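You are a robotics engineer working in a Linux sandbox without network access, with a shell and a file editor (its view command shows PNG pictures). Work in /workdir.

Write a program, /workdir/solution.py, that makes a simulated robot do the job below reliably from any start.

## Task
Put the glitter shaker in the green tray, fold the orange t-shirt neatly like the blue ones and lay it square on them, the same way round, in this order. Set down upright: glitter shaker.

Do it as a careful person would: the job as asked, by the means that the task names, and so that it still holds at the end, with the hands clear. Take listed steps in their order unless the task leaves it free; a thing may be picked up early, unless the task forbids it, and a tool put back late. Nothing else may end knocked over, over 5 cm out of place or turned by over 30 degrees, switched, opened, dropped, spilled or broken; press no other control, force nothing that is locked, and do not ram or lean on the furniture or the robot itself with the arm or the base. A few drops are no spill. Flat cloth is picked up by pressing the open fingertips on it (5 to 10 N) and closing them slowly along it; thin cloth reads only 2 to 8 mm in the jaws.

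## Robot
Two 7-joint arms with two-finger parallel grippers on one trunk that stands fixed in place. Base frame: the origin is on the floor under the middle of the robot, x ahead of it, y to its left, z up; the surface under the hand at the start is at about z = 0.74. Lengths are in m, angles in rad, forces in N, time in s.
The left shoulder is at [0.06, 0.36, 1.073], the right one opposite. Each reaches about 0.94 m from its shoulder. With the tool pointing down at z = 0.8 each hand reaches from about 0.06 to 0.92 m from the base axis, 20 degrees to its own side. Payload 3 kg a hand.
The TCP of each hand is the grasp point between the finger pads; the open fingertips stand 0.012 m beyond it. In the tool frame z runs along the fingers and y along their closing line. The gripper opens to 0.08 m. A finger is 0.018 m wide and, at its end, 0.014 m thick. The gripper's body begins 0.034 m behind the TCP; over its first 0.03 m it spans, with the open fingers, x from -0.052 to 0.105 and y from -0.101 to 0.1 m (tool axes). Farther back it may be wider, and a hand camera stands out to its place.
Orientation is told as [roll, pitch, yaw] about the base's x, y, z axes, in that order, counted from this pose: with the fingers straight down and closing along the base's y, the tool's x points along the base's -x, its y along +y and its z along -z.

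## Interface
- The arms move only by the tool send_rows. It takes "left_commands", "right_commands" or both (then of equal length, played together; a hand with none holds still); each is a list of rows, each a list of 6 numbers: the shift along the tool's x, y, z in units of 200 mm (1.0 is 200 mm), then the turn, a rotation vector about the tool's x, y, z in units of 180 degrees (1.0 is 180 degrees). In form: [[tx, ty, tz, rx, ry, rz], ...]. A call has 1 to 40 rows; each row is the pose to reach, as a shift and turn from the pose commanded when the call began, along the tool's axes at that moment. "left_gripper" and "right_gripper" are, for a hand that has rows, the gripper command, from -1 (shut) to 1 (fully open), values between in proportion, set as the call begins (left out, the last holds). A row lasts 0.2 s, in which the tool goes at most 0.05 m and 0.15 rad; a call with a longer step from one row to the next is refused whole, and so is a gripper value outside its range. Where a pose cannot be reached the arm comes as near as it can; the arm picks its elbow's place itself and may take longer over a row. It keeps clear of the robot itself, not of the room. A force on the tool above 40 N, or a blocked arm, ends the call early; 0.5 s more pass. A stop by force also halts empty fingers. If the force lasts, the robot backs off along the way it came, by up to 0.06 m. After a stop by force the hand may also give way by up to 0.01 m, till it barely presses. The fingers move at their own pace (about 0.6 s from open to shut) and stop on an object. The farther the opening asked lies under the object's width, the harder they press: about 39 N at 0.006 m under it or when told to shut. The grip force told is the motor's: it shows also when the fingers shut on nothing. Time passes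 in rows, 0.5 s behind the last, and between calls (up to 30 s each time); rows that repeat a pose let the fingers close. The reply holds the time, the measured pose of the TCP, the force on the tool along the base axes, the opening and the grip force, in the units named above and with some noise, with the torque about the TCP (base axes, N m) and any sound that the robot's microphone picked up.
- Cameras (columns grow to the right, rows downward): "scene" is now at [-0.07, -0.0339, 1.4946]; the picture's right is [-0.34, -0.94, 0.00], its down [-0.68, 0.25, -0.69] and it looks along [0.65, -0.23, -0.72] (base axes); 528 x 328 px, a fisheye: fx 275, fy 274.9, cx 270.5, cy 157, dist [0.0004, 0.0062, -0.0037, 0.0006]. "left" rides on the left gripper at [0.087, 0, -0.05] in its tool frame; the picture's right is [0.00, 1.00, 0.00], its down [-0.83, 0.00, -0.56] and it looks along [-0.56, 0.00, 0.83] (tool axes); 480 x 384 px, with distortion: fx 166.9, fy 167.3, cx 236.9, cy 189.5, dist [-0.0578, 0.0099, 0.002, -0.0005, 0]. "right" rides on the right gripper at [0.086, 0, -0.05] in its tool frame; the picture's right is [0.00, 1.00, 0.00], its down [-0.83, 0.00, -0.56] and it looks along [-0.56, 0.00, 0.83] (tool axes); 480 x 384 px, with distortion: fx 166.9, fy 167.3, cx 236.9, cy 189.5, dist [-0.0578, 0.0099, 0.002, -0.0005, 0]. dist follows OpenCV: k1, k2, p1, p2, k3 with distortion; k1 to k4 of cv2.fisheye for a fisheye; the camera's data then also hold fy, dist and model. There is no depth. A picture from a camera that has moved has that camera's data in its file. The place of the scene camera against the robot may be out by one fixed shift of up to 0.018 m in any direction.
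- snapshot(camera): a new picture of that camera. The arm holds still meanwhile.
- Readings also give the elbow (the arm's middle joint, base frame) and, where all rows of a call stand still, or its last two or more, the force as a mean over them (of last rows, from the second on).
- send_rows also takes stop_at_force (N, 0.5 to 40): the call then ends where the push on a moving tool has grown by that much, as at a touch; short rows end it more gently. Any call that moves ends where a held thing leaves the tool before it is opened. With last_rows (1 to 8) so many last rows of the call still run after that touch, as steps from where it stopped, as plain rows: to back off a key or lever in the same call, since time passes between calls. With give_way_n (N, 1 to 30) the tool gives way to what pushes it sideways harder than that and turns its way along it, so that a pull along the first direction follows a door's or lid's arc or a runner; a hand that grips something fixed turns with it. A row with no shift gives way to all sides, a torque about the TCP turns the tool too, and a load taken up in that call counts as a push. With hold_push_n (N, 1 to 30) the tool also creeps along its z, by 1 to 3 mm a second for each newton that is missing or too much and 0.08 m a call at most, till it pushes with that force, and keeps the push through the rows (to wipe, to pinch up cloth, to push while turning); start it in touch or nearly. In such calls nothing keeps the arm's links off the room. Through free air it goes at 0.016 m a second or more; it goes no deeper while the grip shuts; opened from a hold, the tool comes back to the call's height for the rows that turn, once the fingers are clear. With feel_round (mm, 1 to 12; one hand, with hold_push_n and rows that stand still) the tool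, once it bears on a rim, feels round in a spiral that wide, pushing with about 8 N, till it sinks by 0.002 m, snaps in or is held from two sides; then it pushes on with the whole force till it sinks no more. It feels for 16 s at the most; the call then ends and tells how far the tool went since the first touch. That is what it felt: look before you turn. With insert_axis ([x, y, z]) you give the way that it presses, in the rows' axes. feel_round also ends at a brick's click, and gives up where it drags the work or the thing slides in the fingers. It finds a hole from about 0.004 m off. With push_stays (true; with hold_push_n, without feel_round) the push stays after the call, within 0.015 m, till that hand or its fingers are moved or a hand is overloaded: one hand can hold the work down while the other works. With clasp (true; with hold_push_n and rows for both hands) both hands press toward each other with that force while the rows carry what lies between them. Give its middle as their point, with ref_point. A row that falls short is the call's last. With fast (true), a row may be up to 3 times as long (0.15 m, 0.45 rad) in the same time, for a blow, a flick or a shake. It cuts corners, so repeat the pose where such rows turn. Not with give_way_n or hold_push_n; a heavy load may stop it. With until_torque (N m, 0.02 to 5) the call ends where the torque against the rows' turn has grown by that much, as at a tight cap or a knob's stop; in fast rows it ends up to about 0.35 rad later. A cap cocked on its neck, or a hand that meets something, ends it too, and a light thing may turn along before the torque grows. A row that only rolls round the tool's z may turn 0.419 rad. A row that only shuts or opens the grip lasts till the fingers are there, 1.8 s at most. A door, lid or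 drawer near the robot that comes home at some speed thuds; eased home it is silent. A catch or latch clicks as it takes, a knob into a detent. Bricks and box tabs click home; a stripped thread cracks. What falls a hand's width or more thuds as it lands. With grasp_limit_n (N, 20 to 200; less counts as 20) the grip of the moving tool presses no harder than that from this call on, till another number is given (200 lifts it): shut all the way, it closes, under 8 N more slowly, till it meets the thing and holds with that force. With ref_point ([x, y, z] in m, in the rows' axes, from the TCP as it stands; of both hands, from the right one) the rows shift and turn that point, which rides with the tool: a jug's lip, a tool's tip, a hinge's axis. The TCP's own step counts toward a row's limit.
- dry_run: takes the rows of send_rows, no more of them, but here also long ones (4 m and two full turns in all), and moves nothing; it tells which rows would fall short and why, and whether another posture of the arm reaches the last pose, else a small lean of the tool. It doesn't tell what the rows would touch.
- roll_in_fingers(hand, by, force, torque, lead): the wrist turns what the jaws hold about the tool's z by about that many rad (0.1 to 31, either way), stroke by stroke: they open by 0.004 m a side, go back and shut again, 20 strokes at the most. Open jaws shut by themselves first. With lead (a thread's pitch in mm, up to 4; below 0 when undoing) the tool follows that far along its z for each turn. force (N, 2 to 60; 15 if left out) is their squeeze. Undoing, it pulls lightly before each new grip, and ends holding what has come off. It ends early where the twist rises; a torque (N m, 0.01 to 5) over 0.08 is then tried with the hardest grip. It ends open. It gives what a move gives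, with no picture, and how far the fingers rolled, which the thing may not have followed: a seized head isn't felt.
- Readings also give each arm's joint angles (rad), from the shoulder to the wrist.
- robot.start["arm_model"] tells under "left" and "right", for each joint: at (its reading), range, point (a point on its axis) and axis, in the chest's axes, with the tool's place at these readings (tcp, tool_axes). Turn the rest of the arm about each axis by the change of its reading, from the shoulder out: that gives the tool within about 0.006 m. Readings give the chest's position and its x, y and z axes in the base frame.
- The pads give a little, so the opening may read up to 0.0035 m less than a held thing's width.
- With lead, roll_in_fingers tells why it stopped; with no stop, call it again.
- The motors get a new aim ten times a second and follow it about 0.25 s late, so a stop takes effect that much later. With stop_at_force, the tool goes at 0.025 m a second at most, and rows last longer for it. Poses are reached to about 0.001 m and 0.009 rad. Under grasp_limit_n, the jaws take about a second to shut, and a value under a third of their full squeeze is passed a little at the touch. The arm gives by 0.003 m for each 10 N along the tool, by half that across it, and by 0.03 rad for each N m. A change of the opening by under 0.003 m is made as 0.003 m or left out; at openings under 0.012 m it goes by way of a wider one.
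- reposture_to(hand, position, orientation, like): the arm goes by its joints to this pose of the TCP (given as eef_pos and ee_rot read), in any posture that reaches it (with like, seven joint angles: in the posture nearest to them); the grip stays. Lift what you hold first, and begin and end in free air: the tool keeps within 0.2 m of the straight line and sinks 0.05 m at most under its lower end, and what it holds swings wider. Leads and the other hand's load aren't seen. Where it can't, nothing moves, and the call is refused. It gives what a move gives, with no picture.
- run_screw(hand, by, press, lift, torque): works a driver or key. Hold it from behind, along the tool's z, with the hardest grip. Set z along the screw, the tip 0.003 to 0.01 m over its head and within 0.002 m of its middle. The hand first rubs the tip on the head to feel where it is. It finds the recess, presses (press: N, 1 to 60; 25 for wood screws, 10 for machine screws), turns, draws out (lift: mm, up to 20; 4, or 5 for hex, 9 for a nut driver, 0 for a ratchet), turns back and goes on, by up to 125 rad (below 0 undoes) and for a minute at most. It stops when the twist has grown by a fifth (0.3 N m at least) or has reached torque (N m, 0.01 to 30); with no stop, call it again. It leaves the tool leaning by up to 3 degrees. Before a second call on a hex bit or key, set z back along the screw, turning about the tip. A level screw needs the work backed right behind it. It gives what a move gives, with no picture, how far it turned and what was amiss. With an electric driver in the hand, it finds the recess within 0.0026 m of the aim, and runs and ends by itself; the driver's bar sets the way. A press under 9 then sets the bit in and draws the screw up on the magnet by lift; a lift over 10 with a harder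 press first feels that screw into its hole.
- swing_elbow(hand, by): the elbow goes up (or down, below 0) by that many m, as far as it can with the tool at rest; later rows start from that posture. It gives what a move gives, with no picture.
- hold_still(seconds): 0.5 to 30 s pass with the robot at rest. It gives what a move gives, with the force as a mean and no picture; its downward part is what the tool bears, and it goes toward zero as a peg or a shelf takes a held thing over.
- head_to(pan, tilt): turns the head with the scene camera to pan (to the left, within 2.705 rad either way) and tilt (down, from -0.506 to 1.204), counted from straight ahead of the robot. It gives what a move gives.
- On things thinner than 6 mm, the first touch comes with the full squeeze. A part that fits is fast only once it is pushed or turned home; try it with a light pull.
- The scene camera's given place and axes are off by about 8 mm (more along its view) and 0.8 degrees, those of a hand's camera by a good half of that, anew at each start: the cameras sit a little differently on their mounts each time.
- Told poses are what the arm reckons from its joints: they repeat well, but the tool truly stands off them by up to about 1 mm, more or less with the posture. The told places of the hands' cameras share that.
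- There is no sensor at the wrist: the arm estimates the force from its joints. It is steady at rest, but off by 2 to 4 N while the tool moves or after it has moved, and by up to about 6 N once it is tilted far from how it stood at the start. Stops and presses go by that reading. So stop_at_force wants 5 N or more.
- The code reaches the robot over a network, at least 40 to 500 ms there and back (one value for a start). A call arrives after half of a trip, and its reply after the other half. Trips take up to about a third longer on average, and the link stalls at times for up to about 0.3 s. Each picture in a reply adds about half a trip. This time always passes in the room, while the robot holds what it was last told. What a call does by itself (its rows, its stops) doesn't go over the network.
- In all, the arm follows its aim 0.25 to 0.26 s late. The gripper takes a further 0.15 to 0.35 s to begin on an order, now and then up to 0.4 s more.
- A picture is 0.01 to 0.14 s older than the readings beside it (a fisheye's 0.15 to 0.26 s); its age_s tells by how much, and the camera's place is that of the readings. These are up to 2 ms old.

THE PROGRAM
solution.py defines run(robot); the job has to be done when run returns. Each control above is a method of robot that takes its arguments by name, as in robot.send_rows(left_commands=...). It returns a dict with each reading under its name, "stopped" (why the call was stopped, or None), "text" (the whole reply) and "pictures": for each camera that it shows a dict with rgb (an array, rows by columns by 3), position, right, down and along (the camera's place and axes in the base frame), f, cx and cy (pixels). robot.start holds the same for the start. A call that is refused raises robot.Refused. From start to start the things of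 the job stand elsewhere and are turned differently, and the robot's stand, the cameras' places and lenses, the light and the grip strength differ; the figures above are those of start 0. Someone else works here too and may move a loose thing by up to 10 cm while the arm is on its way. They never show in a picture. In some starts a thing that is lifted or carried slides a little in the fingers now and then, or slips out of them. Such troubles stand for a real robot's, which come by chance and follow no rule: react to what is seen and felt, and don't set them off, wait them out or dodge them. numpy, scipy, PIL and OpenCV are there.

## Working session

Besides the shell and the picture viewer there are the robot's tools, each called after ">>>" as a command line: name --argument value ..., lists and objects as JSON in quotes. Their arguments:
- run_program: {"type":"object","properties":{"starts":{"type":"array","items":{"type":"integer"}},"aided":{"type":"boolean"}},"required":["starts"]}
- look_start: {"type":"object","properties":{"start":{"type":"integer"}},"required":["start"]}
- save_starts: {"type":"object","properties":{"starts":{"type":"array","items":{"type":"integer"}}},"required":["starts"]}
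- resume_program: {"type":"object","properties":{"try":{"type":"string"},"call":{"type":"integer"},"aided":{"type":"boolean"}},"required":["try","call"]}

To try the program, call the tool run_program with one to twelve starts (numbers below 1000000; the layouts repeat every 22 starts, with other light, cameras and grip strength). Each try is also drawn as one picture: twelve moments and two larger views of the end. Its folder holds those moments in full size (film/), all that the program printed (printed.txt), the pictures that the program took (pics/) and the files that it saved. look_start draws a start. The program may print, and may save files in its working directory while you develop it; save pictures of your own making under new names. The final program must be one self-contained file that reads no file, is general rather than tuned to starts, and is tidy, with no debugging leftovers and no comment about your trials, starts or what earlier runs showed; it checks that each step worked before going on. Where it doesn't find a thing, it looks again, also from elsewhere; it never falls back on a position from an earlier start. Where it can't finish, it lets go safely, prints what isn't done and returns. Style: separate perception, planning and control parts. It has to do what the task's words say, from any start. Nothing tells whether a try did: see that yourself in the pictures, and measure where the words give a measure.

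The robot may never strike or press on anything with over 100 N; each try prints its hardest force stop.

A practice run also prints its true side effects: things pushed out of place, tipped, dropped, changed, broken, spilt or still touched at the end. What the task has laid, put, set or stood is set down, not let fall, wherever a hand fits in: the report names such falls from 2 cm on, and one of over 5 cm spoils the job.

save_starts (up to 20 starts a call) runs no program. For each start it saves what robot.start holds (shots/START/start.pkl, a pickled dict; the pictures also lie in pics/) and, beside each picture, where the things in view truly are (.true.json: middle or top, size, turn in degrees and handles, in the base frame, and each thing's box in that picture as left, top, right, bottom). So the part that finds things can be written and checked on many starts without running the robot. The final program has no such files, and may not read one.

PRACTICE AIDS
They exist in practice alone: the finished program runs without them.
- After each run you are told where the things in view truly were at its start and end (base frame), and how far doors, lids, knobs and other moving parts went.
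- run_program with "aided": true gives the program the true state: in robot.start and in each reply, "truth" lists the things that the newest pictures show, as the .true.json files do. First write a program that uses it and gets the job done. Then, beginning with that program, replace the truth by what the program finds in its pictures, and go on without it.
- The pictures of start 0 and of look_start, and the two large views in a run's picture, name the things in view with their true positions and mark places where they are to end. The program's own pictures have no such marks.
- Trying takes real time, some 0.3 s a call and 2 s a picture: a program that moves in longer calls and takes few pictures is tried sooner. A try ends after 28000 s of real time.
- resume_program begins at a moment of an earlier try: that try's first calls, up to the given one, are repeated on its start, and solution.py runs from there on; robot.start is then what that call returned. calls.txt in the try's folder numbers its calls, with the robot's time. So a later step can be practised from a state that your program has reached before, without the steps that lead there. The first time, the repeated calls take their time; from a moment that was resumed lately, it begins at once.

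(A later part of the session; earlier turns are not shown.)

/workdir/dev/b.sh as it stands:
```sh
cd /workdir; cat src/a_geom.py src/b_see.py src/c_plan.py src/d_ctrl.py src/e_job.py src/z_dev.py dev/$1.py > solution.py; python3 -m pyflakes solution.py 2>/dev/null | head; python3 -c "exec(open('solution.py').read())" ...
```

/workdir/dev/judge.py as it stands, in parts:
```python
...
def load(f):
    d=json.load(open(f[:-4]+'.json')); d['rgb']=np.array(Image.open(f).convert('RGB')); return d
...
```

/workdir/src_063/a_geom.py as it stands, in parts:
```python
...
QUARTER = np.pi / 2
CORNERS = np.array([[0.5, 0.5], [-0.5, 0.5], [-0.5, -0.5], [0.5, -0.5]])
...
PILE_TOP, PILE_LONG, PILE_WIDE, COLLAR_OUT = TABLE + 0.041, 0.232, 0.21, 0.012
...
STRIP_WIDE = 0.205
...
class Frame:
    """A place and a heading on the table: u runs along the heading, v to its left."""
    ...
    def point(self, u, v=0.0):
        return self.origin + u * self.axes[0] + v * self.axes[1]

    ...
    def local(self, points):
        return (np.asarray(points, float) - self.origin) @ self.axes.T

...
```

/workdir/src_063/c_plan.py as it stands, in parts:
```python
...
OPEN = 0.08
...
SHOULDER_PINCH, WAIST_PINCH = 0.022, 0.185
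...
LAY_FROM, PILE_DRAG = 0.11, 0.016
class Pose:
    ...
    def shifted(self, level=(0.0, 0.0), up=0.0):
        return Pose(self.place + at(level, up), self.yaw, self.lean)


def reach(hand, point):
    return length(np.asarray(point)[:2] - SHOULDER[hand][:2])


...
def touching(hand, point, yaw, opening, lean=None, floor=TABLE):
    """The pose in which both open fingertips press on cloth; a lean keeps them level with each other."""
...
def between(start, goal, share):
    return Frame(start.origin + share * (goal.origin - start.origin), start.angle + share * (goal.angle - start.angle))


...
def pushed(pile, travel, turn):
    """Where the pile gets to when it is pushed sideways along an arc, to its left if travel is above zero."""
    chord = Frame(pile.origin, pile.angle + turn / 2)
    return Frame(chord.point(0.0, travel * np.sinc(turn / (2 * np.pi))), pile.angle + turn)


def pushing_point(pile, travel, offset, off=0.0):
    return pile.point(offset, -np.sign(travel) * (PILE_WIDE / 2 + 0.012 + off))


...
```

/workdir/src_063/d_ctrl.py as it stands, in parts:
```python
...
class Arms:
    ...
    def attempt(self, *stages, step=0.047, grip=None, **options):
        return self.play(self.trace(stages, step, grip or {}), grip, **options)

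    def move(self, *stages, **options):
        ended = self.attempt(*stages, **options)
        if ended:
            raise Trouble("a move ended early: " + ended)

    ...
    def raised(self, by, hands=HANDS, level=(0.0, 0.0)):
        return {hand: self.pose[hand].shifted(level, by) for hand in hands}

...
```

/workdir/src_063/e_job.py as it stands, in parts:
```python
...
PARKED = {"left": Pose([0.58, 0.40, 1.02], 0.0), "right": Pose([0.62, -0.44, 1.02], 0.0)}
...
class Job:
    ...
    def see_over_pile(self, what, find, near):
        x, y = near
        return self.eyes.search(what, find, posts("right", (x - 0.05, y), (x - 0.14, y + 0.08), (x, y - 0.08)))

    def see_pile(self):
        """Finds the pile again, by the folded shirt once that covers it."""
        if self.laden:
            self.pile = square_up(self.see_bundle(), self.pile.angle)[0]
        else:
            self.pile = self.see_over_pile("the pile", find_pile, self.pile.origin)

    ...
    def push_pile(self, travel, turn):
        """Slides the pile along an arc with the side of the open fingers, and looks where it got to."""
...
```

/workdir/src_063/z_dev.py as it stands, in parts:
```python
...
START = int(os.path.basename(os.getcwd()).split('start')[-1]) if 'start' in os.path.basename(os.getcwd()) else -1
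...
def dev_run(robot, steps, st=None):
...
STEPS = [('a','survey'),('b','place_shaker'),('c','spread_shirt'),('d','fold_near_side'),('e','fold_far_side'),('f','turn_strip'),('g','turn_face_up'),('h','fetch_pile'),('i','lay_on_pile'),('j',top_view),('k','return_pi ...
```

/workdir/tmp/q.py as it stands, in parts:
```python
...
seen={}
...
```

```bash
cd /workdir; ls -t dev | tr '\n' ' '; echo; for d in $(ls runs | cut -d_ -f1 | sort -u); do f=$(ls -d runs/${d}_* | head -1); echo -n "$d:$(grep -o 'def [a-z_]*pile[a-z_]*' $f/solution.py 2>/dev/null | cut -c5- | tr '\n' ',' | cut -c1-70) "; done | fold -w 220 | head -20; grep -n -i 'drag' dev/*.py | cut -c1-160 | head -20
```

```text
t10.py t9.py judge.py final.sh t1.py res.sh fin2.py _x.py rv.sh t8.py t4.py t3.py pinch.py hang.py t2.py tsh.py zoomsh.py ds.py fin.py plans.py t7.py t6.py t5.py rs.sh sum.sh ed.py lg.sh b.sh e30.py e29.py util.py e28.py pick.py e27.py multi.py e26.py e25.py e24.py e23.py e22.py e21.py e20.py e19.py e18.py e17.py e16.py e15.py e14.py e13.py e12.py e11.py show.sh e10.py e9.py ov.py e8.py e7.py mk.sh dbg.py base.py e6.py e5.py e4.py e3.py e2.py sheet.py kin.py viz.py cam.py e1.py 
002: 004: 005: 006: 007: 008: 009: 010: 011: 012: 013: 014: 015: 016:pile, 017: 018: 019: 020: 021: 022: 023: 024: 025: 026: 027:pile_truth, 028:pile_truth, 029:pile_truth, 030:pile_truth, 031:pile_truth, 032:pile_truth,
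 033:pile_truth, 034:pile_truth, 035:pile_truth, 036:find_pile, 037:find_pile, 038:find_pile, 039:find_pile, 040:find_pile, 041:find_pile,pile_stop,see_pile,push_pile,fetch_pile,lay_on_pile,return_p 042:find_pile,pile_st
op,see_pile,push_pile,fetch_pile,lay_on_pile,return_p 043:find_pile,pile_stop,see_pile,push_pile,fetch_pile,lay_on_pile,return_p 044:find_pile,pile_stop,see_pile,push_pile,fetch_pile,lay_on_pile,return_p 045:find_pile,pi
le_stop,see_pile,push_pile,fetch_pile,lay_on_pile,return_p 046:find_pile,pile_stop,see_pile,push_pile,fetch_pile,lay_on_pile,return_p 047:find_pile,pile_stop,see_pile,push_pile,fetch_pile,lay_on_pile,return_p 048:find_pi
le,pile_stop,see_pile,push_pile,fetch_pile,lay_on_pile,return_p 049:find_pile,pile_stop,see_pile,push_pile,fetch_pile,lay_on_pile,return_p 050:find_pile,see_pile,push_pile,fetch_pile,lay_on_pile,return_pile, 051:find_pil
e,see_pile,push_pile,fetch_pile,lay_on_pile,return_pile, 052:find_pile,see_pile,push_pile,fetch_pile,lay_on_pile,return_pile, 053:find_pile,see_pile,push_pile,fetch_pile,lay_on_pile,return_pile, 054:find_pile,see_pile,pu
sh_pile,fetch_pile,lay_on_pile,return_pile, 055:find_pile,see_pile,push_pile,fetch_pile,lay_on_pile,return_pile, 056:find_pile,see_pile,push_pile,fetch_pile,lay_on_pile,return_pile, 057:find_pile,see_pile,push_pile,fetch
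_pile,lay_on_pile,return_pile, 058:find_pile,see_pile,push_pile,fetch_pile,lay_on_pile,return_pile, 059:find_pile,see_pile,push_pile,fetch_pile,lay_on_pile,return_pile, 060:find_pile,see_over_pile,push_pile,fetch_pile,la
y_on_pile,see_laden_pil 061:find_pile,see_over_pile,push_pile,fetch_pile,lay_on_pile,see_laden_pil 062:find_pile,see_over_pile,push_pile,fetch_pile,lay_on_pile,see_laden_pil 063:find_pile,see_over_pile,see_pile,push_pile
,fetch_pile,lay_on_pile,pile 064:find_pile,see_over_pile,see_pile,push_pile,fetch_pile,lay_on_pile,pile 065:find_pile,see_over_pile,see_pile,push_pile,fetch_pile,lay_on_pile,pile dev/_x.py:2:V = dict(toe=0.0, apart=0.115, splay=0.3, start=0.11, drag=0.0, opening=0.055, pat=True, end=(-0.097, 0.022), quick=False)
dev/e15.py:10:    A.move(two(0.19,0.80,ll),two(0.27,0.87,ll),two(0.33,0.92,ll),step=0.03); D.tick('drag')
dev/e18.py:15:    D.tick('drag'); D.snap('s2','scene')
dev/e22.py:27:    D.tick('drag'); D.snap('s2','scene')
dev/e29.py:24:    D.tick('drag'); D.snap('s2','scene')
dev/t8.py:1:V = dict(toe=0.0, apart=0.115, splay=0.3, start=0.11, drag=0.0, opening=0.055, pat=True, end=(-0.097, 0.022), quick=False)
```

```bash
cd /workdir; ls -d runs/016*; sed -n '/^def pile/,/^def /p' $(ls -d runs/016* | head -1)/solution.py | cut -c1-200; cat $(ls -d runs/016* | head -1)/printed.txt | cut -c1-220 | head -30; grep -n 'pile' dev/e2[0-9].py | cut -c1-170 | head -24
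```

```text
runs/016_start0
runs/016_start1
runs/016_start2
('hem', 0.0) 14 left hand would fall short: row 13, 14 (row 13: the arm would meet the other arm; short by 0.073 m and 0.0 rad; another posture of the arm reaches the last pose)
('hem', 0.15) 14 left hand would fall short: row 13, 14 (row 13: the arm would meet the other arm; short by 0.018 m and 0.0 rad; another posture of the arm reaches the last pose)
('hem', 0.3) 14 left hand would fall short: row 14 (row 14: the arm would meet the other arm; short by 0.073 m and 0.035 rad; another posture of the arm reaches the last pose)
('end', 0.1, 0.3) 18 left hand would fall short: row 14, 15 (row 14: the arm would meet the other arm; short by 0.087 m and 0.035 rad; another posture of the arm reaches the last pose)
('end', 0.1, 0.5) 18 left hand would fall short: row 14, 15 (row 14: the arm would meet the other arm; short by 0.087 m and 0.035 rad; another posture of the arm reaches the last pose)
('end', 0.1, 0.8) 18 left hand would fall short: row 14, 15, 18 (row 14: the arm would meet the other arm; short by 0.087 m and 0.035 rad; another posture of the arm reaches the last pose)
('end', 0.2, 0.3) 19 right hand would fall short: row 18, 19 (row 18: joint 1, 2 at its end (1 is at the shoulder); short by 0.069 m and 0.07 rad; another posture of the arm reaches the last pose)
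('end', 0.2, 0.5) 19 left hand would fall short: row 14, 15 (row 14: the arm would meet the other arm; short by 0.087 m and 0.035 rad; another posture of the arm reaches the last pose)
('end', 0.2, 0.8) 19 left hand would fall short: row 14, 18, 19 (row 14: the arm would meet the other arm; short by 0.014 m and 0.0 rad; another posture of the arm reaches the last pose) | right hand would fall short: ro
    truth p0 {'centre': [0.704, 0.06, 0.75], 'corners': [[0.812, 0.22, 0.765], [0.581, 0.225, 0.758], [0.644, -0.203, 0.759], [0.721, -0.195, 0.748]], 'top_z': 0.784, 'own_corners': [[0.644, 0.157, 0.767], [0.622, 0.117,
[{'name': 'folded blue t-shirt', 'centre': [0.728, -0.501, 0.75], 'size': [0.215, 0.244, 0.021], 'yaw': -95.0, 'tilt': 0, 'foot_top_z': [0.738, 0.762]}, {'name': 'folded blue t-shirt', 'centre': [0.719, -0.49, 0.771], 's
[push] real 23.1 clock 9.8 stopped None
    left [0.4561, 0.268, 1.0785] [0.0, 0.0, 0.0] F [-1.1, 0.0, 1.3] w 0.08 0.1
    right [0.7201, -0.591, 0.7589] [0.0, 0.002, 1.484] F [-1.1, -2.6, 0.4] w 0.08 0.0
    truth q {'centre': [0.704, 0.06, 0.75], 'corners': [[0.812, 0.22, 0.765], [0.581, 0.225, 0.758], [0.644, -0.203, 0.759], [0.721, -0.195, 0.748]], 'top_z': 0.784, 'own_corners': [[0.644, 0.157, 0.767], [0.622, 0.117, 
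    truth p2 {'centre': [0.704, 0.06, 0.75], 'corners': [[0.812, 0.22, 0.765], [0.581, 0.225, 0.758], [0.644, -0.203, 0.759], [0.721, -0.195, 0.748]], 'top_z': 0.784, 'own_corners': [[0.644, 0.157, 0.767], [0.622, 0.117,
[{'name': 'folded blue t-shirt', 'centre': [0.727, -0.48, 0.75], 'size': [0.215, 0.244, 0.021], 'yaw': -93.0, 'tilt': 0, 'foot_top_z': [0.738, 0.762]}, {'name': 'folded blue t-shirt', 'centre': [0.717, -0.472, 0.771], 's
dev/e23.py:3:    A.move(dict(right=Pose([0.68,-0.47,1.0],0)),step=0.048); b=pile_truth(robot,D,'p0')
dev/e23.py:12:    A.move(dict(right=Pose([0.66,-0.22,1.0],0)),step=0.048); b1=pile_truth(robot,D,'p1')
dev/e23.py:33:    b2=pile_truth(robot,D,'p2')
dev/e23.py:36:    A.move(dict(right=Pose([0.68,-0.47,1.02],0)),step=0.048); pile_truth(robot,D,'p3')
dev/e25.py:5:    A.move(dict(right=Pose([0.68,-0.47,1.02],0)),step=0.048); pile_truth(robot,D,'p3'); D.snap('s','scene')
```

```bash
cd /workdir; cat > dev/t11.py <<'EOF'
NOTES = []
def blue(job):
    T = job.arms.robot.last['things'] or []
    b = sorted([t for t in T if 'blue' in t['name']], key=lambda t: -t['centre'][2])
    NOTES.append(' '.join('%s %d' % (t['centre'], t['yaw'] + 90) for t in b))
def drag(job):
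    arms = job.arms
    job.pile = job.pile_home = job.see_over_pile("the pile", find_pile, PARKED["right"].place[:2] + [0.11, 0.0]); blue(job)
    push = (8, 16)[START % 2]
    start = job.pile; stop = Frame(start.origin + [-0.09, 0.03], start.angle + 0.6)
    for a, b in ((start, stop), (stop, start)):
        path = [{'right': touching('right', between(a, b, s).point(-0.03), between(a, b, s).angle + QUARTER, OPEN, (0.0, 0.0), PILE_TOP)} for s in np.linspace(0, 1, 9)]
        arms.move({'right': path[0]['right'].shifted(up=0.06)}, {'right': path[0]['right'].shifted(up=0.015)}, grip={'right': OPEN})
        arms.attempt({'right': path[0]['right'].shifted(up=-0.025)}, step=0.004, stop_at_force=push)
        dz = arms.pose['right'].place[2] - path[0]['right'].place[2] - push * 0.0003
        NOTES.append('dz %.4f' % dz)
        arms.move(*[{'right': p['right'].shifted(up=dz)} for p in path], step=0.015)
        arms.move(arms.raised(0.1, ['right']))
        job.pile = b; job.see_pile(); blue(job)
        NOTES.append('want %s %d' % (b.origin.round(3), np.degrees(b.angle)))
def run(robot):
    dev_run(robot, STEPS[:1] + [('h', drag)]); print(*NOTES, sep='\n')
EOF
bash dev/b.sh t11
```

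```text
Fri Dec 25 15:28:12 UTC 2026
```

>>> run_program --starts '[3,16]' --aided true

```text
start 3: the program ran to its end; ended at 32 s after 18 calls; force stops 1, the hardest at 40 N; side effects: none; picture: runs/066_start3/film.png
truly, at the start (base frame, m): glitter shaker middle [0.651, -0.239, 0.766], turned -115.0 degrees; green tray top [0.706, 0.353, 0.744], turned -100.0 degrees; orange t-shirt middle [0.744, 0.058, 0.75], its own corners (two of the hem, then the upper outer ends) [[0.685, 0.155, 0.767], [0.662, 0.115, 0.742], [0.752, 0.243, 0.758], [0.703, -0.211, 0.741]], the middle of its top edge [0.71, -0.021, 0.772], 42% lying open; small tray middle [0.706, 0.353, 0.752], turned -100.0 degrees; folded blue t-shirt middle [0.81, -0.46, 0.771], turned -93.0 degrees
truly, at the end (base frame, m): glitter shaker middle [0.651, -0.239, 0.766], turned -115.0 degrees; green tray top [0.706, 0.353, 0.744], turned -100.0 degrees; orange t-shirt middle [0.744, 0.058, 0.75], its own corners (two of the hem, then the upper outer ends) [[0.685, 0.155, 0.767], [0.662, 0.115, 0.742], [0.752, 0.243, 0.758], [0.703, -0.211, 0.741]], the middle of its top edge [0.71, -0.021, 0.772], 42% lying open; folded blue t-shirt middle [0.833, -0.481, 0.771], turned -105.0 degrees; folded blue t-shirt middle [0.853, -0.502, 0.75], turned -112.0 degrees; small tray middle [0.706, 0.353, 0.752], turned -100.0 degrees; glue bottle middle [1.01, -0.65, 0.827], turned -75.0 degrees
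DONE
[0.81, -0.46, 0.771] -3 [0.819, -0.471, 0.75] -5
dz -0.0092
[0.753, -0.433, 0.771] 16 [0.787, -0.437, 0.75] 9
want [ 0.715 -0.434] 30
dz -0.0103
[0.833, -0.481, 0.771] -15 [0.853, -0.502, 0.75] -22
want [ 0.805 -0.464] -3

start 16: the program ran to its end; ended at 28 s after 18 calls; force stops 1, the hardest at 40 N; side effects: hs pile is still touched; picture: runs/066_start16/film.png
truly, at the start (base frame, m): glitter shaker middle [0.596, -0.2, 0.766], turned 52.0 degrees; green tray top [0.792, 0.428, 0.744], turned -126.0 degrees; orange t-shirt middle [0.759, 0.162, 0.75], its own corners (two of the hem, then the upper outer ends) [[0.693, 0.254, 0.767], [0.674, 0.213, 0.742], [0.753, 0.347, 0.758], [0.739, -0.11, 0.741]], the middle of its top edge [0.732, 0.081, 0.772], 42% lying open; small tray middle [0.792, 0.428, 0.752], turned -126.0 degrees
truly, at the end (base frame, m): glitter shaker middle [0.596, -0.2, 0.766], turned 52.0 degrees; green tray top [0.792, 0.428, 0.744], turned -126.0 degrees; orange t-shirt middle [0.759, 0.162, 0.75], its own corners (two of the hem, then the upper outer ends) [[0.693, 0.254, 0.767], [0.674, 0.213, 0.742], [0.753, 0.347, 0.758], [0.739, -0.11, 0.741]], the middle of its top edge [0.732, 0.081, 0.772], 42% lying open; folded blue t-shirt middle [0.757, -0.38, 0.77], turned -102.0 degrees; folded blue t-shirt middle [0.765, -0.395, 0.75], turned -104.0 degrees; small tray middle [0.792, 0.428, 0.752], turned -126.0 degrees
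FAIL h Trouble('a move ended early: stopped in row 6 (right hand): the force on the tool passed its limit at 40 N (the readings are from after the stop); the co
[0.778, -0.389, 0.771] -14 [0.786, -0.402, 0.75] -16
dz -0.0040
[0.743, -0.373, 0.771] -10 [0.755, -0.39, 0.75] -13
want [ 0.687 -0.364] 19
dz -0.0044
```

```bash
cd /workdir; cat > tmp/mc2.py <<'EOF'
exec(open('/workdir/src/a_geom.py').read()+open('/workdir/src/b_see.py').read()+open('/workdir/src/c_plan.py').read())
from multiprocessing import Pool
import sys,time
np.set_printoptions(precision=3,suppress=True,linewidth=150)
LIMIT=float(sys.argv[1]); TWO=int(sys.argv[2]); RIGHT=float(sys.argv[3]); UP=float(sys.argv[4])
# complex numbers: place z, heading h (unit)
def arc(z,a,travel,turn): return z+1j*np.exp(1j*(a+turn/2))*travel*np.sinc(turn/(2*np.pi)), a+turn
SR=0.06-0.36j; SL=0.06+0.36j
def lever(z,a,travel,turn):
    far=0
    for s in (0,0.5,1):
        q,b=arc(z,a,s*travel,s*turn); far=np.maximum(far,np.abs(q-np.sign(travel)*0.117j*np.exp(1j*b)-SR))
    wanted=PILE_DRAG*turn/travel
    off=np.clip(np.minimum(wanted,UP-np.where(travel>0,0,0.015)-far),-0.05,0.05)
    return np.maximum(np.abs(wanted-off)-0.038,0)+np.maximum(far-0.05-UP,0)
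def grid(tr,nb):
    T,B=np.meshgrid(tr,np.linspace(-5.4,5.4,nb)); return T.ravel(),(T*B).ravel()
def plan(z,a,cost,fine,coarse):
    T,U=grid(fine,37); c=cost(*arc(z,a,T,U))+0.05*abs(T)+0.02*abs(U)+2*lever(z,a,T,U); k=c.argmin(); best=(c[k],T[k],U[k])
    if TWO and c[k]>0.05:
        T1,U1=grid(coarse,13); ok=lever(z,a,T1,U1)==0; T1,U1=T1[ok],U1[ok]; z1,a1=arc(z,a,T1,U1); z1,a1=z1[:,None],a1[:,None]
        T2,U2=grid(fine[::2],19)
        c=(cost(*arc(z1,a1,T2,U2))+0.05*abs(T2)+0.02*abs(U2)+2*lever(z1,a1,T2,U2)).min(1)+0.05*abs(T1)+0.02*abs(U1)+0.015
        if len(c) and c.min()<best[0]: k=c.argmin(); best=(c[k],T1[k],U1[k])
    return best[1:]
C=(CORNERS*[PILE_LONG,PILE_WIDE])@[1,1j]
def lreach(z,a): return np.abs(z+(LAY_FROM+0.0475j)*np.exp(1j*a)-SL)
def real(z,a,tr,tu,r):
    lack=lever(z,a,tr,tu)
    if lack>0: tu=tu-np.sign(tu)*min(abs(tu),lack*abs(tr)/PILE_DRAG)
    z,a=arc(z,a,tr,tu); return z+r.normal(0,0.004)+1j*r.normal(0,0.004),a+r.normal(0,0.04)
def one(k):
    r=np.random.default_rng(k); edge=r.choice([0.51,0.56],p=[0.8,0.2]); wy=0.085 if r.random()<0.85 else r.uniform(0.02,0.06)
    hz,ha=edge+r.uniform(0.16,0.30)+1j*(r.uniform(-0.53,-0.36)-(0.085-wy)*1.2),np.radians(np.clip(r.normal(0,15),-32,32))
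    wx=0.06+np.sqrt(0.855**2-(wy-0.08+0.36)**2)-WAIST_PINCH; cam=wx+1j*(wy-0.1525)
    def cost(z,a):
        c=z[...,None]+C*np.exp(1j*a)[...,None]; l=(cam-z)*np.exp(-1j*a)
        g=np.maximum(abs(l.real)-PILE_LONG/2,abs(l.imag)-PILE_WIDE/2)
        f=[lreach(z,a)-0.84,2*(c.imag.max(-1)-wy+STRIP_WIDE/2+0.03),2*(0.03-g),edge-0.045-c.real.min(-1),(a-0.65)/4]
        return np.maximum(f,0).sum(0)
    z,a=hz,ha
    for n in range(1,6):
        z,a=real(z,a,*plan(z,a,cost,np.arange(0.02,0.42,0.008),np.r_[-np.arange(0.03,RIGHT+0.001,0.03),np.arange(0.03,0.3,0.03)]),r)
        if lreach(z,a)<LIMIT: break
    rr,sa=lreach(z,a),a; c=z+C*np.exp(1j*a)
    def cost(z,a): return abs(z-hz)+0.06*abs(a-ha)
    for m in range(1,5):
        z,a=real(z,a,*plan(z,a,cost,-np.arange(0.012,0.42,0.005),-np.arange(0.03,0.3,0.03)),r)
        if abs(z-hz)<0.03 and abs(a-ha)<0.35: break
    return (hz.real,hz.imag,np.degrees(ha),edge,wy,n,rr,np.degrees(sa),edge-c.real.min(),wy-STRIP_WIDE/2-c.imag.max(),m,abs(z-hz),np.degrees(a-ha))
with Pool(2) as p: R=np.array(p.map(one,range(500)))
bad=(R[:,6]>LIMIT); bb=(R[:,11]>0.042)|(abs(R[:,12])>26)
print(sys.argv[1:5],'multi',(R[:,5]>1).mean(),'fail',bad.mean(),'back multi',(R[:,10]>1).mean(),'back fail',bb.mean(),'either',(bad|bb).mean(),'over max %.3f'%R[:,8].max(),'gap min %.3f'%R[~bad,9].min())
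if len(sys.argv)>5: print(R[bad|bb][:25])
EOF
time (python3 tmp/mc2.py 0.89 0 0.0 0.79;python3 tmp/mc2.py 0.89 1 0.0 0.79; python3 tmp/mc2.py 0.89 1 0.09 0.79 v; python3 tmp/mc2.py 0.91 1 0.09 0.79;  python3 tmp/mc2.py 0.91 1 0.09 0.81; python3 tmp/mc2.py 0.91 1 0.0 0.81)
```

```text
['0.89', '0', '0.0', '0.79'] multi 0.122 fail 0.072 back multi 0.074 back fail 0.056 either 0.102 over max 0.053 gap min -0.041
['0.89', '1', '0.0', '0.79'] multi 0.138 fail 0.064 back multi 0.08 back fail 0.026 either 0.068 over max 0.053 gap min -0.042
['0.89', '1', '0.09', '0.79'] multi 0.19 fail 0.028 back multi 0.126 back fail 0.068 either 0.084 over max 0.053 gap min 0.010
[[  0.857  -0.516 -24.621   0.56    0.085   5.      1.209 -37.49   -0.316  -0.034   4.      0.111  -2.793]
 [  0.836  -0.505  -3.729   0.56    0.085   5.      0.926  37.5    -0.085   0.042   4.      0.047   8.716]
 [  0.798  -0.467 -28.419   0.56    0.085   2.      0.852  30.781   0.006   0.03    4.      0.041  30.14 ]
 [  0.79   -0.411 -29.266   0.51    0.085   2.      0.83   35.967  -0.015   0.046   4.      0.037  44.947]
 [  0.791  -0.405 -23.923   0.51    0.085   2.      0.833  34.853  -0.022   0.039   4.      0.03   36.213]
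 [  0.857  -0.528 -11.39    0.56    0.029   5.      1.064  -6.375  -0.192  -0.005   1.      0.02    5.082]
 [  0.82   -0.445 -19.77    0.56    0.085   2.      0.854  34.254   0.011   0.049   4.      0.039  31.456]
 [  0.835  -0.506   2.199   0.56    0.085   5.      0.915  33.646  -0.069   0.035   2.      0.017  -0.714]
 [  0.807  -0.584 -20.283   0.51    0.023   5.      0.951  30.243  -0.094   0.067   1.      0.005  13.368]
 [  0.769  -0.492 -25.034   0.51    0.085   2.      0.834  35.913  -0.015   0.053   4.      0.046  16.031]
 [  0.717  -0.454 -29.745   0.51    0.051   2.      0.855  30.03    0.037   0.105   4.      0.034  44.787]
 [  0.849  -0.46  -23.562   0.56    0.085   4.      0.889  39.886  -0.057   0.023   4.      0.012  26.422]
 [  0.809  -0.419 -18.518   0.51    0.085   2.      0.841  25.591  -0.015   0.044   4.      0.046  43.847]
 [  0.822  -0.373 -24.95    0.56    0.085   2.      0.834  39.486   0.01    0.026   4.      0.027  36.193]
 [  0.86   -0.475  -3.066   0.56    0.085   5.      1.017  -4.352  -0.195  -0.045   1.      0.006  -1.924]
 [  0.859  -0.385  -2.864   0.56    0.085   5.      1.033   0.373  -0.207   0.007   1.      0.02    0.52 ]
 [  0.784  -0.362 -18.493   0.51    0.085   2.      0.851  29.883  -0.033   0.042   4.      0.034  40.67 ]
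 [  0.803  -0.389 -13.747   0.51    0.085   2.      0.853  28.5    -0.039   0.033   4.      0.027  32.08 ]
 [  0.798  -0.361  -5.964   0.51    0.085   2.      0.824  37.434  -0.013   0.043   4.      0.048  28.791]
 [  0.727  -0.507 -12.322   0.51    0.026   2.      0.84   35.932   0.045   0.079   4.      0.058  29.196]
 [  0.849  -0.405  -4.383   0.56    0.085   5.      0.915  35.469  -0.08    0.021   2.      0.025  15.637]
 [  0.844  -0.395   0.833   0.56    0.085   5.      0.94   29.827  -0.1     0.022   4.      0.052  12.155]
 [  0.848  -0.43    0.2     0.56    0.085   5.      0.98   29.774  -0.125   0.06    4.      0.093  24.479]
 [  0.762  -0.381 -25.2     0.51    0.085   2.      0.84   33.076  -0.025   0.043   4.      0.032  28.199]
 [  0.808  -0.425 -32.      0.51    0.085   2.      0.851  37.065  -0.042   0.048   4.      0.032  43.827]]
['0.91', '1', '0.09', '0.79'] multi 0.18 fail 0.026 back multi 0.124 back fail 0.07 either 0.084 over max 0.053 gap min 0.018
['0.91', '1', '0.09', '0.81'] multi 0.182 fail 0.01 back multi 0.134 back fail 0.078 either 0.084 over max 0.053 gap min 0.008
['0.91', '1', '0.0', '0.81'] multi 0.098 fail 0.032 back multi 0.066 back fail 0.01 either 0.032 over max 0.053 gap min -0.022
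real	0m37.274s
user	1m1.820s
sys	0m5.105s
```

```bash
cd /workdir; python3 - <<'EOF'
import json,glob,numpy as np,pickle
exec(open('/workdir/tmp/q.py').read().split('for s,st in sorted')[0])
for s in range(22):
    T={}
    for f in glob.glob('shots/%d/pics/*.true.json'%s):
        d=json.load(open(f)); d=d if isinstance(d,list) else d.get('things',d)
        for t in d: T.setdefault(t['name'],t)
    g=lambda n:(np.round(T[n].get('centre',T[n].get('top'))[:2],2) if n in T else None)
    o=T['orange t-shirt']; c=np.array(o['own_corners']); ang=np.degrees(np.arctan2(*(c[2]-c[3])[1::-1]))-90
    p=Frame(*seen[s]['pile_home'][1:])
    print(s,'e%.2f'%seen[s]['edge'],'shirt',g('orange t-shirt'),round(ang),'tray',g('small tray'),'shaker',g('glitter shaker'),'pile',p.origin.round(2),round(np.degrees(p.angle)),'glue',g('glue bottle'),[n for n in T if n not in('orange t-shirt','small tray','glitter shaker','glue bottle','folded blue t-shirt','green tray')])
EOF
```

```text
0 e0.51 shirt [0.7  0.06] -6 tray [0.74 0.35] shaker [ 0.71 -0.28] pile [ 0.72 -0.49] -2 glue None []
1 e0.51 shirt [0.68 0.14] -1 tray [0.7  0.46] shaker [ 0.63 -0.15] pile [ 0.7  -0.37] 6 glue None []
2 e0.51 shirt [0.7  0.16] -4 tray [0.82 0.4 ] shaker [ 0.6 -0.1] pile [ 0.71 -0.39] 7 glue None []
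3 e0.51 shirt [0.74 0.06] -6 tray [0.71 0.35] shaker [ 0.65 -0.24] pile [ 0.8  -0.46] -4 glue None []
4 e0.51 shirt [0.79 0.1 ] -11 tray [0.77 0.35] shaker [ 0.61 -0.15] pile [ 0.77 -0.45] 30 glue None []
5 e0.56 shirt [0.71 0.04] -2 tray [0.72 0.35] shaker [ 0.62 -0.21] pile [ 0.82 -0.44] 2 glue None []
6 e0.51 shirt [0.78 0.1 ] -2 tray [0.74 0.39] shaker [ 0.66 -0.22] pile [ 0.72 -0.44] -17 glue None []
7 e0.51 shirt [0.82 0.04] 0 tray [0.75 0.37] shaker [ 0.63 -0.2 ] pile [ 0.72 -0.45] -2 glue None []
8 e0.51 shirt [0.79 0.06] 3 tray [0.74 0.36] shaker [ 0.6  -0.23] pile [ 0.68 -0.48] 11 glue None []
9 e0.56 shirt [ 0.77 -0.01] -1 tray [0.69 0.27] shaker [ 0.8  -0.34] pile [ 0.77 -0.55] 27 glue None []
10 e0.51 shirt [ 0.72 -0.  ] -6 tray [0.62 0.28] shaker [ 0.73 -0.35] pile [ 0.8  -0.51] 2 glue None []
11 e0.51 shirt [0.71 0.07] 0 tray [0.79 0.35] shaker [ 0.64 -0.3 ] pile [ 0.67 -0.48] 8 glue None []
12 e0.51 shirt [0.77 0.04] -4 tray [0.72 0.33] shaker [ 0.65 -0.24] pile [ 0.77 -0.47] -7 glue None []
13 e0.51 shirt [0.73 0.05] -2 tray [0.76 0.34] shaker [ 0.63 -0.32] pile [ 0.75 -0.5 ] -12 glue None []
14 e0.56 shirt [0.81 0.06] 0 tray [0.68 0.33] shaker [ 0.79 -0.34] pile [ 0.78 -0.51] 0 glue None []
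15 e0.51 shirt [0.76 0.05] -6 tray [0.79 0.33] shaker [ 0.67 -0.23] pile [ 0.75 -0.5 ] 19 glue None []
16 e0.51 shirt [0.76 0.16] -2 tray [0.79 0.43] shaker [ 0.6 -0.2] pile [ 0.78 -0.39] -15 glue None []
17 e0.56 shirt [0.75 0.09] -6 tray [0.65 0.35] shaker [ 0.7  -0.24] pile [ 0.75 -0.43] -15 glue None []
18 e0.51 shirt [0.7  0.05] -8 tray [0.74 0.32] shaker [ 0.73 -0.3 ] pile [ 0.68 -0.47] -6 glue None []
19 e0.51 shirt [0.78 0.06] -3 tray [0.77 0.35] shaker [ 0.66 -0.28] pile [ 0.74 -0.48] -23 glue None []
20 e0.51 shirt [0.69 0.01] 1 tray [0.76 0.28] shaker [ 0.63 -0.25] pile [ 0.7  -0.53] -21 glue None []
21 e0.51 shirt [ 0.74 -0.04] -3 tray [0.82 0.24] shaker [ 0.66 -0.31] pile [ 0.78 -0.48] -1 glue None []
```

```bash
cd /workdir; cat > dev/t11.py <<'EOF'
NOTES = []
def true(job):
    T = job.arms.robot.last['things'] or []
    b = sorted([t for t in T if 'blue' in t['name']], key=lambda t: -t['centre'][2])
    return [Frame(t['centre'], np.radians(t['yaw'] + 90)) for t in b]
def tests(job):
    global push_offset
    job.pile = job.pile_home = job.see_over_pile("the pile", find_pile, PARKED["right"].place[:2] + [0.11, 0.0])
    plan = {0: [(0.1, 0.5, 0.0), (-0.1, -0.5, 0.0), (0.1, 0.3, -0.02), (-0.1, -0.3, -0.02), (0.1, 0.7, 0.03), (-0.1, -0.7, 0.03)],
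            1: [(-0.07, 0.6, -0.05), (0.07, -0.6, -0.05), (0.1, 0.3, 0.0), (-0.1, -0.3, 0.0), (-0.06, 0.7, -0.06), (0.06, -0.7, -0.06)]}[START % 2]
    for travel, turn, off in plan:
        push_offset = lambda *a: (off, 0.0)
        a = true(job)[0]; far = reach('right', pushing_point(job.pile, travel, off))
        job.push_pile(travel, turn); b = true(job); want = pushed(a, travel, turn)
        NOTES.append('%s reach %.2f: turned %.2f off %s shear %s %.2f' % ((travel, turn, off), far, b[0].angle - a.angle, (1000 * want.local(b[0].origin)).round(), (1000 * b[0].local(b[-1].origin)).round(), b[-1].angle - b[0].angle))
def run(robot):
    dev_run(robot, STEPS[:1] + [('h', tests)]); print(*NOTES, sep='\n')
EOF
bash dev/b.sh t11
```

```text
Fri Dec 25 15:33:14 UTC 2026
```

>>> run_program --starts '[12,13,14,3]' --aided true

```text
start 12: the program ran to its end; ended at 125 s after 41 calls; force stops 0; side effects: hs pile was pushed out of place; picture: runs/067_start12/film.png
truly, at the start (base frame, m): glitter shaker middle [0.647, -0.236, 0.766], turned -32.0 degrees; green tray top [0.719, 0.327, 0.744], turned -82.0 degrees; orange t-shirt middle [0.766, 0.045, 0.75], its own corners (two of the hem, then the upper outer ends) [[0.702, 0.139, 0.767], [0.681, 0.098, 0.742], [0.765, 0.229, 0.758], [0.737, -0.226, 0.741]], the middle of its top edge [0.736, -0.036, 0.772], 42% lying open; small tray middle [0.719, 0.327, 0.752], turned -82.0 degrees; folded blue t-shirt middle [0.769, -0.462, 0.771], turned -97.0 degrees; folded blue t-shirt middle [0.778, -0.477, 0.75], turned -99.0 degrees
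truly, at the end (base frame, m): glitter shaker middle [0.581, -0.243, 0.766], turned -94.0 degrees; green tray top [0.719, 0.327, 0.744], turned -82.0 degrees; orange t-shirt middle [0.762, 0.051, 0.751], its own corners (two of the hem, then the upper outer ends) [[0.702, 0.139, 0.767], [0.681, 0.098, 0.742], [0.765, 0.229, 0.758], [0.675, -0.137, 0.741]], the middle of its top edge [0.735, -0.034, 0.772], 39% lying open; folded blue t-shirt middle [0.638, -0.427, 0.771], turned -31.0 degrees; folded blue t-shirt middle [0.637, -0.423, 0.75], turned -33.0 degrees; small tray middle [0.719, 0.327, 0.752], turned -82.0 degrees
DONE
(0.1, 0.5, 0.0) reach 0.73: turned 0.52 off [-5.  2.] shear [11. -5.] -0.05
(-0.1, -0.5, 0.0) reach 0.66: turned 0.00 off [-24.  96.] shear [11. -5.] -0.05
(0.1, 0.3, -0.02) reach 0.73: turned 0.28 off [-1.  1.] shear [ 8. -3.] -0.03
(-0.1, -0.3, -0.02) reach 0.57: turned -0.02 off [25. -7.] shear [ 9. -0.] -0.05
(0.1, 0.7, 0.03) reach 0.81: turned 0.68 off [-8. -2.] shear [ 7. -4.] -0.02
(-0.1, -0.7, 0.03) reach 0.72: turned -0.31 off [-141.   37.] shear [3. 3.] -0.03

start 13: the program ran to its end; ended at 103 s after 41 calls; force stops 0; side effects: hs pile was pushed out of place; picture: runs/067_start13/film.png
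truly, at the start (base frame, m): glitter shaker middle [0.63, -0.32, 0.766], turned 38.0 degrees; green tray top [0.758, 0.342, 0.744], turned -78.0 degrees; orange t-shirt middle [0.726, 0.051, 0.75], its own corners (two of the hem, then the upper outer ends) [[0.66, 0.143, 0.767], [0.64, 0.102, 0.742], [0.72, 0.236, 0.758], [0.704, -0.221, 0.741]], the middle of its top edge [0.698, -0.03, 0.772], 42% lying open; small tray middle [0.758, 0.342, 0.752], turned -78.0 degrees; folded blue t-shirt middle [0.748, -0.5, 0.771], turned -102.0 degrees; folded blue t-shirt middle [0.756, -0.514, 0.75], turned -105.0 degrees
truly, at the end (base frame, m): glitter shaker middle [0.565, -0.365, 0.766], turned -5.0 degrees; green tray top [0.758, 0.342, 0.744], turned -78.0 degrees; orange t-shirt middle [0.726, 0.051, 0.75], its own corners (two of the hem, then the upper outer ends) [[0.66, 0.143, 0.767], [0.64, 0.102, 0.742], [0.72, 0.236, 0.758], [0.704, -0.221, 0.741]], the middle of its top edge [0.698, -0.03, 0.772], 42% lying open; folded blue t-shirt middle [0.774, -0.451, 0.771], turned -123.0 degrees; folded blue t-shirt middle [0.785, -0.454, 0.75], turned -113.0 degrees; small tray middle [0.758, 0.342, 0.752], turned -78.0 degrees; glue bottle middle [1.01, -0.65, 0.827], turned -75.0 degrees
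DONE
(-0.07, 0.6, -0.05) reach 0.66: turned 0.00 off [20. 66.] shear [ 11. -12.] -0.05
(0.07, -0.6, -0.05) reach 0.66: turned -0.40 off [0. 3.] shear [ 8. -4.] -0.05
(0.1, 0.3, 0.0) reach 0.67: turned 0.33 off [-8. -4.] shear [11. -8.] -0.03
(-0.1, -0.3, 0.0) reach 0.80: turned -0.24 off [ 3. -5.] shear [ 9. 14.] 0.10
(-0.06, 0.7, -0.06) reach 0.73: turned 0.35 off [-16. -12.] shear [10. 10.] 0.10
(0.06, -0.7, -0.06) reach 0.67: turned -0.40 off [-19.   4.] shear [11.  3.] 0.17

start 14: the program ran to its end; ended at 108 s after 41 calls; force stops 0; side effects: hs pile was pushed out of place; picture: runs/067_start14/film.png
truly, at the start (base frame, m): glitter shaker middle [0.788, -0.342, 0.766], turned 146.0 degrees; green tray top [0.68, 0.333, 0.744], turned -52.0 degrees; orange t-shirt middle [0.808, 0.06, 0.75], its own corners (two of the hem, then the upper outer ends) [[0.74, 0.151, 0.767], [0.721, 0.109, 0.742], [0.797, 0.245, 0.758], [0.795, -0.212, 0.741]], the middle of its top edge [0.783, -0.021, 0.772], 42% lying open; small tray middle [0.68, 0.333, 0.752], turned -52.0 degrees; folded blue t-shirt middle [0.78, -0.501, 0.771], turned -89.0 degrees
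truly, at the end (base frame, m): glitter shaker middle [0.702, -0.189, 0.766], turned 65.0 degrees; green tray top [0.68, 0.333, 0.744], turned -52.0 degrees; orange t-shirt middle [0.808, 0.06, 0.75], its own corners (two of the hem, then the upper outer ends) [[0.74, 0.151, 0.767], [0.721, 0.109, 0.742], [0.797, 0.245, 0.758], [0.795, -0.212, 0.741]], the middle of its top edge [0.783, -0.021, 0.772], 42% lying open; folded blue t-shirt middle [0.594, -0.434, 0.771], turned -58.0 degrees; folded blue t-shirt middle [0.607, -0.433, 0.725], turned -57.0 degrees; small tray middle [0.68, 0.333, 0.752], turned -52.0 degrees
DONE
(0.1, 0.5, 0.0) reach 0.77: turned 0.47 off [-5. -2.] shear [10. -4.] -0.02
(-0.1, -0.5, 0.0) reach 0.64: turned 0.00 off [-23.  96.] shear [ 9. -4.] -0.02
(0.1, 0.3, -0.02) reach 0.75: turned 0.26 off [-2. -2.] shear [ 7. -1.] 0.00
(-0.1, -0.3, -0.02) reach 0.55: turned -0.47 off [-4. -6.] shear [11.  3.] 0.02
(0.1, 0.7, 0.03) reach 0.77: turned 0.66 off [-11.  -2.] shear [ 6. -0.] 0.00
(-0.1, -0.7, 0.03) reach 0.73: turned -0.38 off [-142.   35.] shear [12. -6.] 0.02

start 3: the program ran to its end; ended at 101 s after 40 calls; force stops 0; side effects: hs pile was pushed out of place; picture: runs/067_start3/film.png
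truly, at the start (base frame, m): glitter shaker middle [0.651, -0.239, 0.766], turned -115.0 degrees; green tray top [0.706, 0.353, 0.744], turned -100.0 degrees; orange t-shirt middle [0.744, 0.058, 0.75], its own corners (two of the hem, then the upper outer ends) [[0.685, 0.155, 0.767], [0.662, 0.115, 0.742], [0.752, 0.243, 0.758], [0.703, -0.211, 0.741]], the middle of its top edge [0.71, -0.021, 0.772], 42% lying open; small tray middle [0.706, 0.353, 0.752], turned -100.0 degrees; folded blue t-shirt middle [0.81, -0.46, 0.771], turned -93.0 degrees
truly, at the end (base frame, m): glitter shaker middle [0.641, -0.203, 0.766], turned -109.0 degrees; green tray top [0.706, 0.353, 0.744], turned -100.0 degrees; orange t-shirt middle [0.744, 0.058, 0.75], its own corners (two of the hem, then the upper outer ends) [[0.685, 0.155, 0.767], [0.662, 0.115, 0.742], [0.752, 0.243, 0.758], [0.701, -0.201, 0.742]], the middle of its top edge [0.71, -0.021, 0.772], 41% lying open; folded blue t-shirt middle [0.757, -0.296, 0.771], turned -80.0 degrees; folded blue t-shirt middle [0.77, -0.294, 0.75], turned -83.0 degrees; small tray middle [0.706, 0.353, 0.752], turned -100.0 degrees
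DONE
(-0.07, 0.6, -0.05) reach 0.70: turned 0.45 off [-1.  4.] shear [12. -5.] -0.05
(0.07, -0.6, -0.05) reach 0.82: turned -0.28 off [-7.  3.] shear [15. -5.] -0.05
(0.1, 0.3, 0.0) reach 0.79: turned 0.37 off [-10.  -2.] shear [10. -7.] -0.03
(-0.1, -0.3, 0.0) reach 0.67: turned 0.00 off [-15.  99.] shear [10. -7.] -0.03
(-0.06, 0.7, -0.06) reach 0.61: turned 0.00 off [20. 55.] shear [10. -7.] -0.03
(0.06, -0.7, -0.06) reach 0.73: turned -0.31 off [-12.   4.] shear [13. -0.] -0.05
```

```bash
cd /workdir; python3 - <<'EOF'
s=open('tmp/mc2.py').read()
s=s.replace("wanted=PILE_DRAG*turn/travel","wanted=0.01*turn/travel").replace(",-0.05,0.05)",",-0.05,0.035)").replace("-0.038,0)","-0.045,0)").replace("/PILE_DRAG)","/0.01)").replace("linspace(-5.4,5.4","linspace(-6.3,6.3")
s=s.replace("edge=r.choice([0.51,0.56],p=[0.8,0.2]); wy=0.085 if r.random()<0.85 else r.uniform(0.02,0.06)","edge=r.choice([0.51,0.56],p=[0.8,0.2]); sy=np.clip(r.normal(0.06,0.05),-0.05,0.17); wy=min(0.085,sy+r.uniform(0.24,0.33)-0.2)")
s=s.replace("hz,ha=edge+r.uniform(0.16,0.30)+1j*(r.uniform(-0.53,-0.36)-(0.085-wy)*1.2),np.radians(np.clip(r.normal(0,15),-32,32))","hz,ha=r.uniform(edge+0.16,0.835)+1j*(sy-r.uniform(0.44,0.57)),np.radians(r.uniform(-30,30))")
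open('tmp/mc2.py','w').write(s)
EOF
python3 tmp/mc2.py 0.89 0 0.0 0.79;python3 tmp/mc2.py 0.89 1 0.0 0.79; python3 tmp/mc2.py 0.89 1 0.09 0.79; python3 tmp/mc2.py 0.89 0 0.0 0.81 ; python3 tmp/mc2.py 0.905 0 0.0 0.81 v;  python3 tmp/mc2.py 0.89 1 0.09 0.81 v; python3 tmp/mc2.py 0.905 1 0.0 0.81 v
```

```text
['0.89', '0', '0.0', '0.79'] multi 0.106 fail 0.036 back multi 0.048 back fail 0.032 either 0.05 over max 0.072 gap min -0.042
['0.89', '1', '0.0', '0.79'] multi 0.196 fail 0.026 back multi 0.098 back fail 0.012 either 0.028 over max 0.072 gap min -0.039
['0.89', '1', '0.09', '0.79'] multi 0.244 fail 0.0 back multi 0.198 back fail 0.09 either 0.09 over max 0.072 gap min 0.007
['0.89', '0', '0.0', '0.81'] multi 0.1 fail 0.014 back multi 0.016 back fail 0.01 either 0.016 over max 0.072 gap min -0.044
['0.905', '0', '0.0', '0.81'] multi 0.058 fail 0.012 back multi 0.02 back fail 0.012 either 0.016 over max 0.072 gap min -0.044
[[  0.826  -0.354 -29.946   0.51    0.085   5.      1.009  -1.314  -0.239  -0.022   4.      0.059  30.413]
 [  0.833  -0.37  -28.079   0.51    0.085   5.      0.994   1.445  -0.226  -0.02    4.      0.045  25.211]
 [  0.833  -0.391 -18.938   0.51    0.085   4.      0.886  39.448  -0.125  -0.016   4.      0.076  31.087]
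 [  0.827  -0.364 -29.217   0.56    0.085   5.      1.004   1.095  -0.183  -0.013   4.      0.071  30.661]
 [  0.815  -0.372 -23.519   0.51    0.085   3.      0.895  36.808  -0.126  -0.009   4.      0.055   6.608]
 [  0.819  -0.373 -22.798   0.51    0.085   5.      0.977  -1.824  -0.199  -0.017   3.      0.029  17.046]
 [  0.835  -0.378 -17.704   0.51    0.085   5.      0.96   -1.239  -0.185  -0.023   3.      0.025  17.428]
 [  0.814  -0.38  -27.006   0.56    0.085   5.      0.948  -0.355  -0.122  -0.014   4.      0.051  19.386]]
['0.89', '1', '0.09', '0.81'] multi 0.252 fail 0.0 back multi 0.212 back fail 0.082 either 0.082 over max 0.072 gap min 0.022
[[  0.756  -0.373 -25.702   0.51    0.085   2.      0.842  31.823  -0.027   0.04    4.      0.043  17.347]
 [  0.826  -0.354 -29.946   0.51    0.085   2.      0.861  33.939  -0.054   0.039   4.      0.05   53.887]
 [  0.808  -0.422 -16.518   0.51    0.085   2.      0.836  34.469  -0.025   0.039   4.      0.047  31.96 ]
 [  0.773  -0.396 -29.185   0.51    0.085   2.      0.826  35.27   -0.016   0.036   4.      0.032  36.466]
 [  0.775  -0.381 -27.254   0.51    0.085   2.      0.83   31.705  -0.011   0.042   4.      0.034  41.56 ]
 [  0.833  -0.37  -28.079   0.51    0.085   2.      0.845  36.117  -0.042   0.034   4.      0.043  57.59 ]
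 [  0.803  -0.303 -11.466   0.56    0.085   2.      0.835  38.002   0.017   0.035   4.      0.052  41.088]
 [  0.805  -0.478 -22.931   0.51    0.051   2.      0.854  33.538  -0.007   0.056   4.      0.032  34.734]
 [  0.833  -0.391 -18.938   0.51    0.085   2.      0.843  35.93   -0.036   0.039   4.      0.049  47.289]
 [  0.826  -0.461 -22.903   0.51    0.085   2.      0.827  39.969  -0.03    0.031   4.      0.043  18.426]
 [  0.787  -0.414 -17.748   0.51    0.085   2.      0.836  32.829  -0.016   0.047   4.      0.033  27.483]
 [  0.806  -0.392 -28.348   0.51    0.085   2.      0.843  30.526  -0.033   0.029   4.      0.044  39.101]
 [  0.827  -0.364 -29.217   0.56    0.085   2.      0.848  40.004  -0.002   0.034   4.      0.049  48.023]
 [  0.742  -0.341 -21.887   0.56    0.085   2.      0.835  33.43    0.028   0.038   4.      0.045  22.898]
 [  0.8    -0.473 -21.607   0.51    0.073   2.      0.847  33.92   -0.009   0.065   4.      0.036  35.394]
 [  0.818  -0.466 -25.339   0.56    0.085   2.      0.824  38.59    0.05    0.063   4.      0.04   35.259]
 [  0.813  -0.45  -25.199   0.51    0.085   2.      0.833  30.928  -0.015   0.04    4.      0.035  39.926]
 [  0.807  -0.373 -23.553   0.51    0.085   2.      0.839  33.954  -0.026   0.04    4.      0.044  51.21 ]
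 [  0.778  -0.377 -28.215   0.51    0.085   2.      0.843  34.053  -0.032   0.04    4.      0.035  34.952]
 [  0.797  -0.4   -10.072   0.51    0.085   2.      0.847  32.343  -0.028   0.048   4.      0.035  26.03 ]
 [  0.811  -0.457 -27.355   0.56    0.085   2.      0.837  34.473   0.037   0.057   4.      0.056  38.883]
 [  0.767  -0.323 -20.586   0.51    0.085   2.      0.838  37.203  -0.034   0.035   4.      0.035  28.472]
 [  0.815  -0.372 -23.519   0.51    0.085   2.      0.84   35.665  -0.038   0.03    4.      0.045  36.519]
 [  0.819  -0.337 -10.765   0.51    0.085   2.      0.849  35.32   -0.043   0.036   4.      0.041  39.096]
 [  0.819  -0.373 -22.798   0.51    0.085   2.      0.864  35.528  -0.063   0.033   4.      0.034  34.557]]
['0.905', '1', '0.0', '0.81'] multi 0.182 fail 0.006 back multi 0.108 back fail 0.002 either 0.006 over max 0.072 gap min -0.044
[[  0.826  -0.354 -29.946   0.51    0.085   5.      0.989  -1.184  -0.202   0.009   4.      0.052  25.008]
 [  0.833  -0.37  -28.079   0.51    0.085   5.      0.962   4.237  -0.175   0.006   4.      0.03   21.505]
 [  0.827  -0.364 -29.217   0.56    0.085   5.      0.982   1.103  -0.148   0.011   4.      0.037  20.314]]
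```

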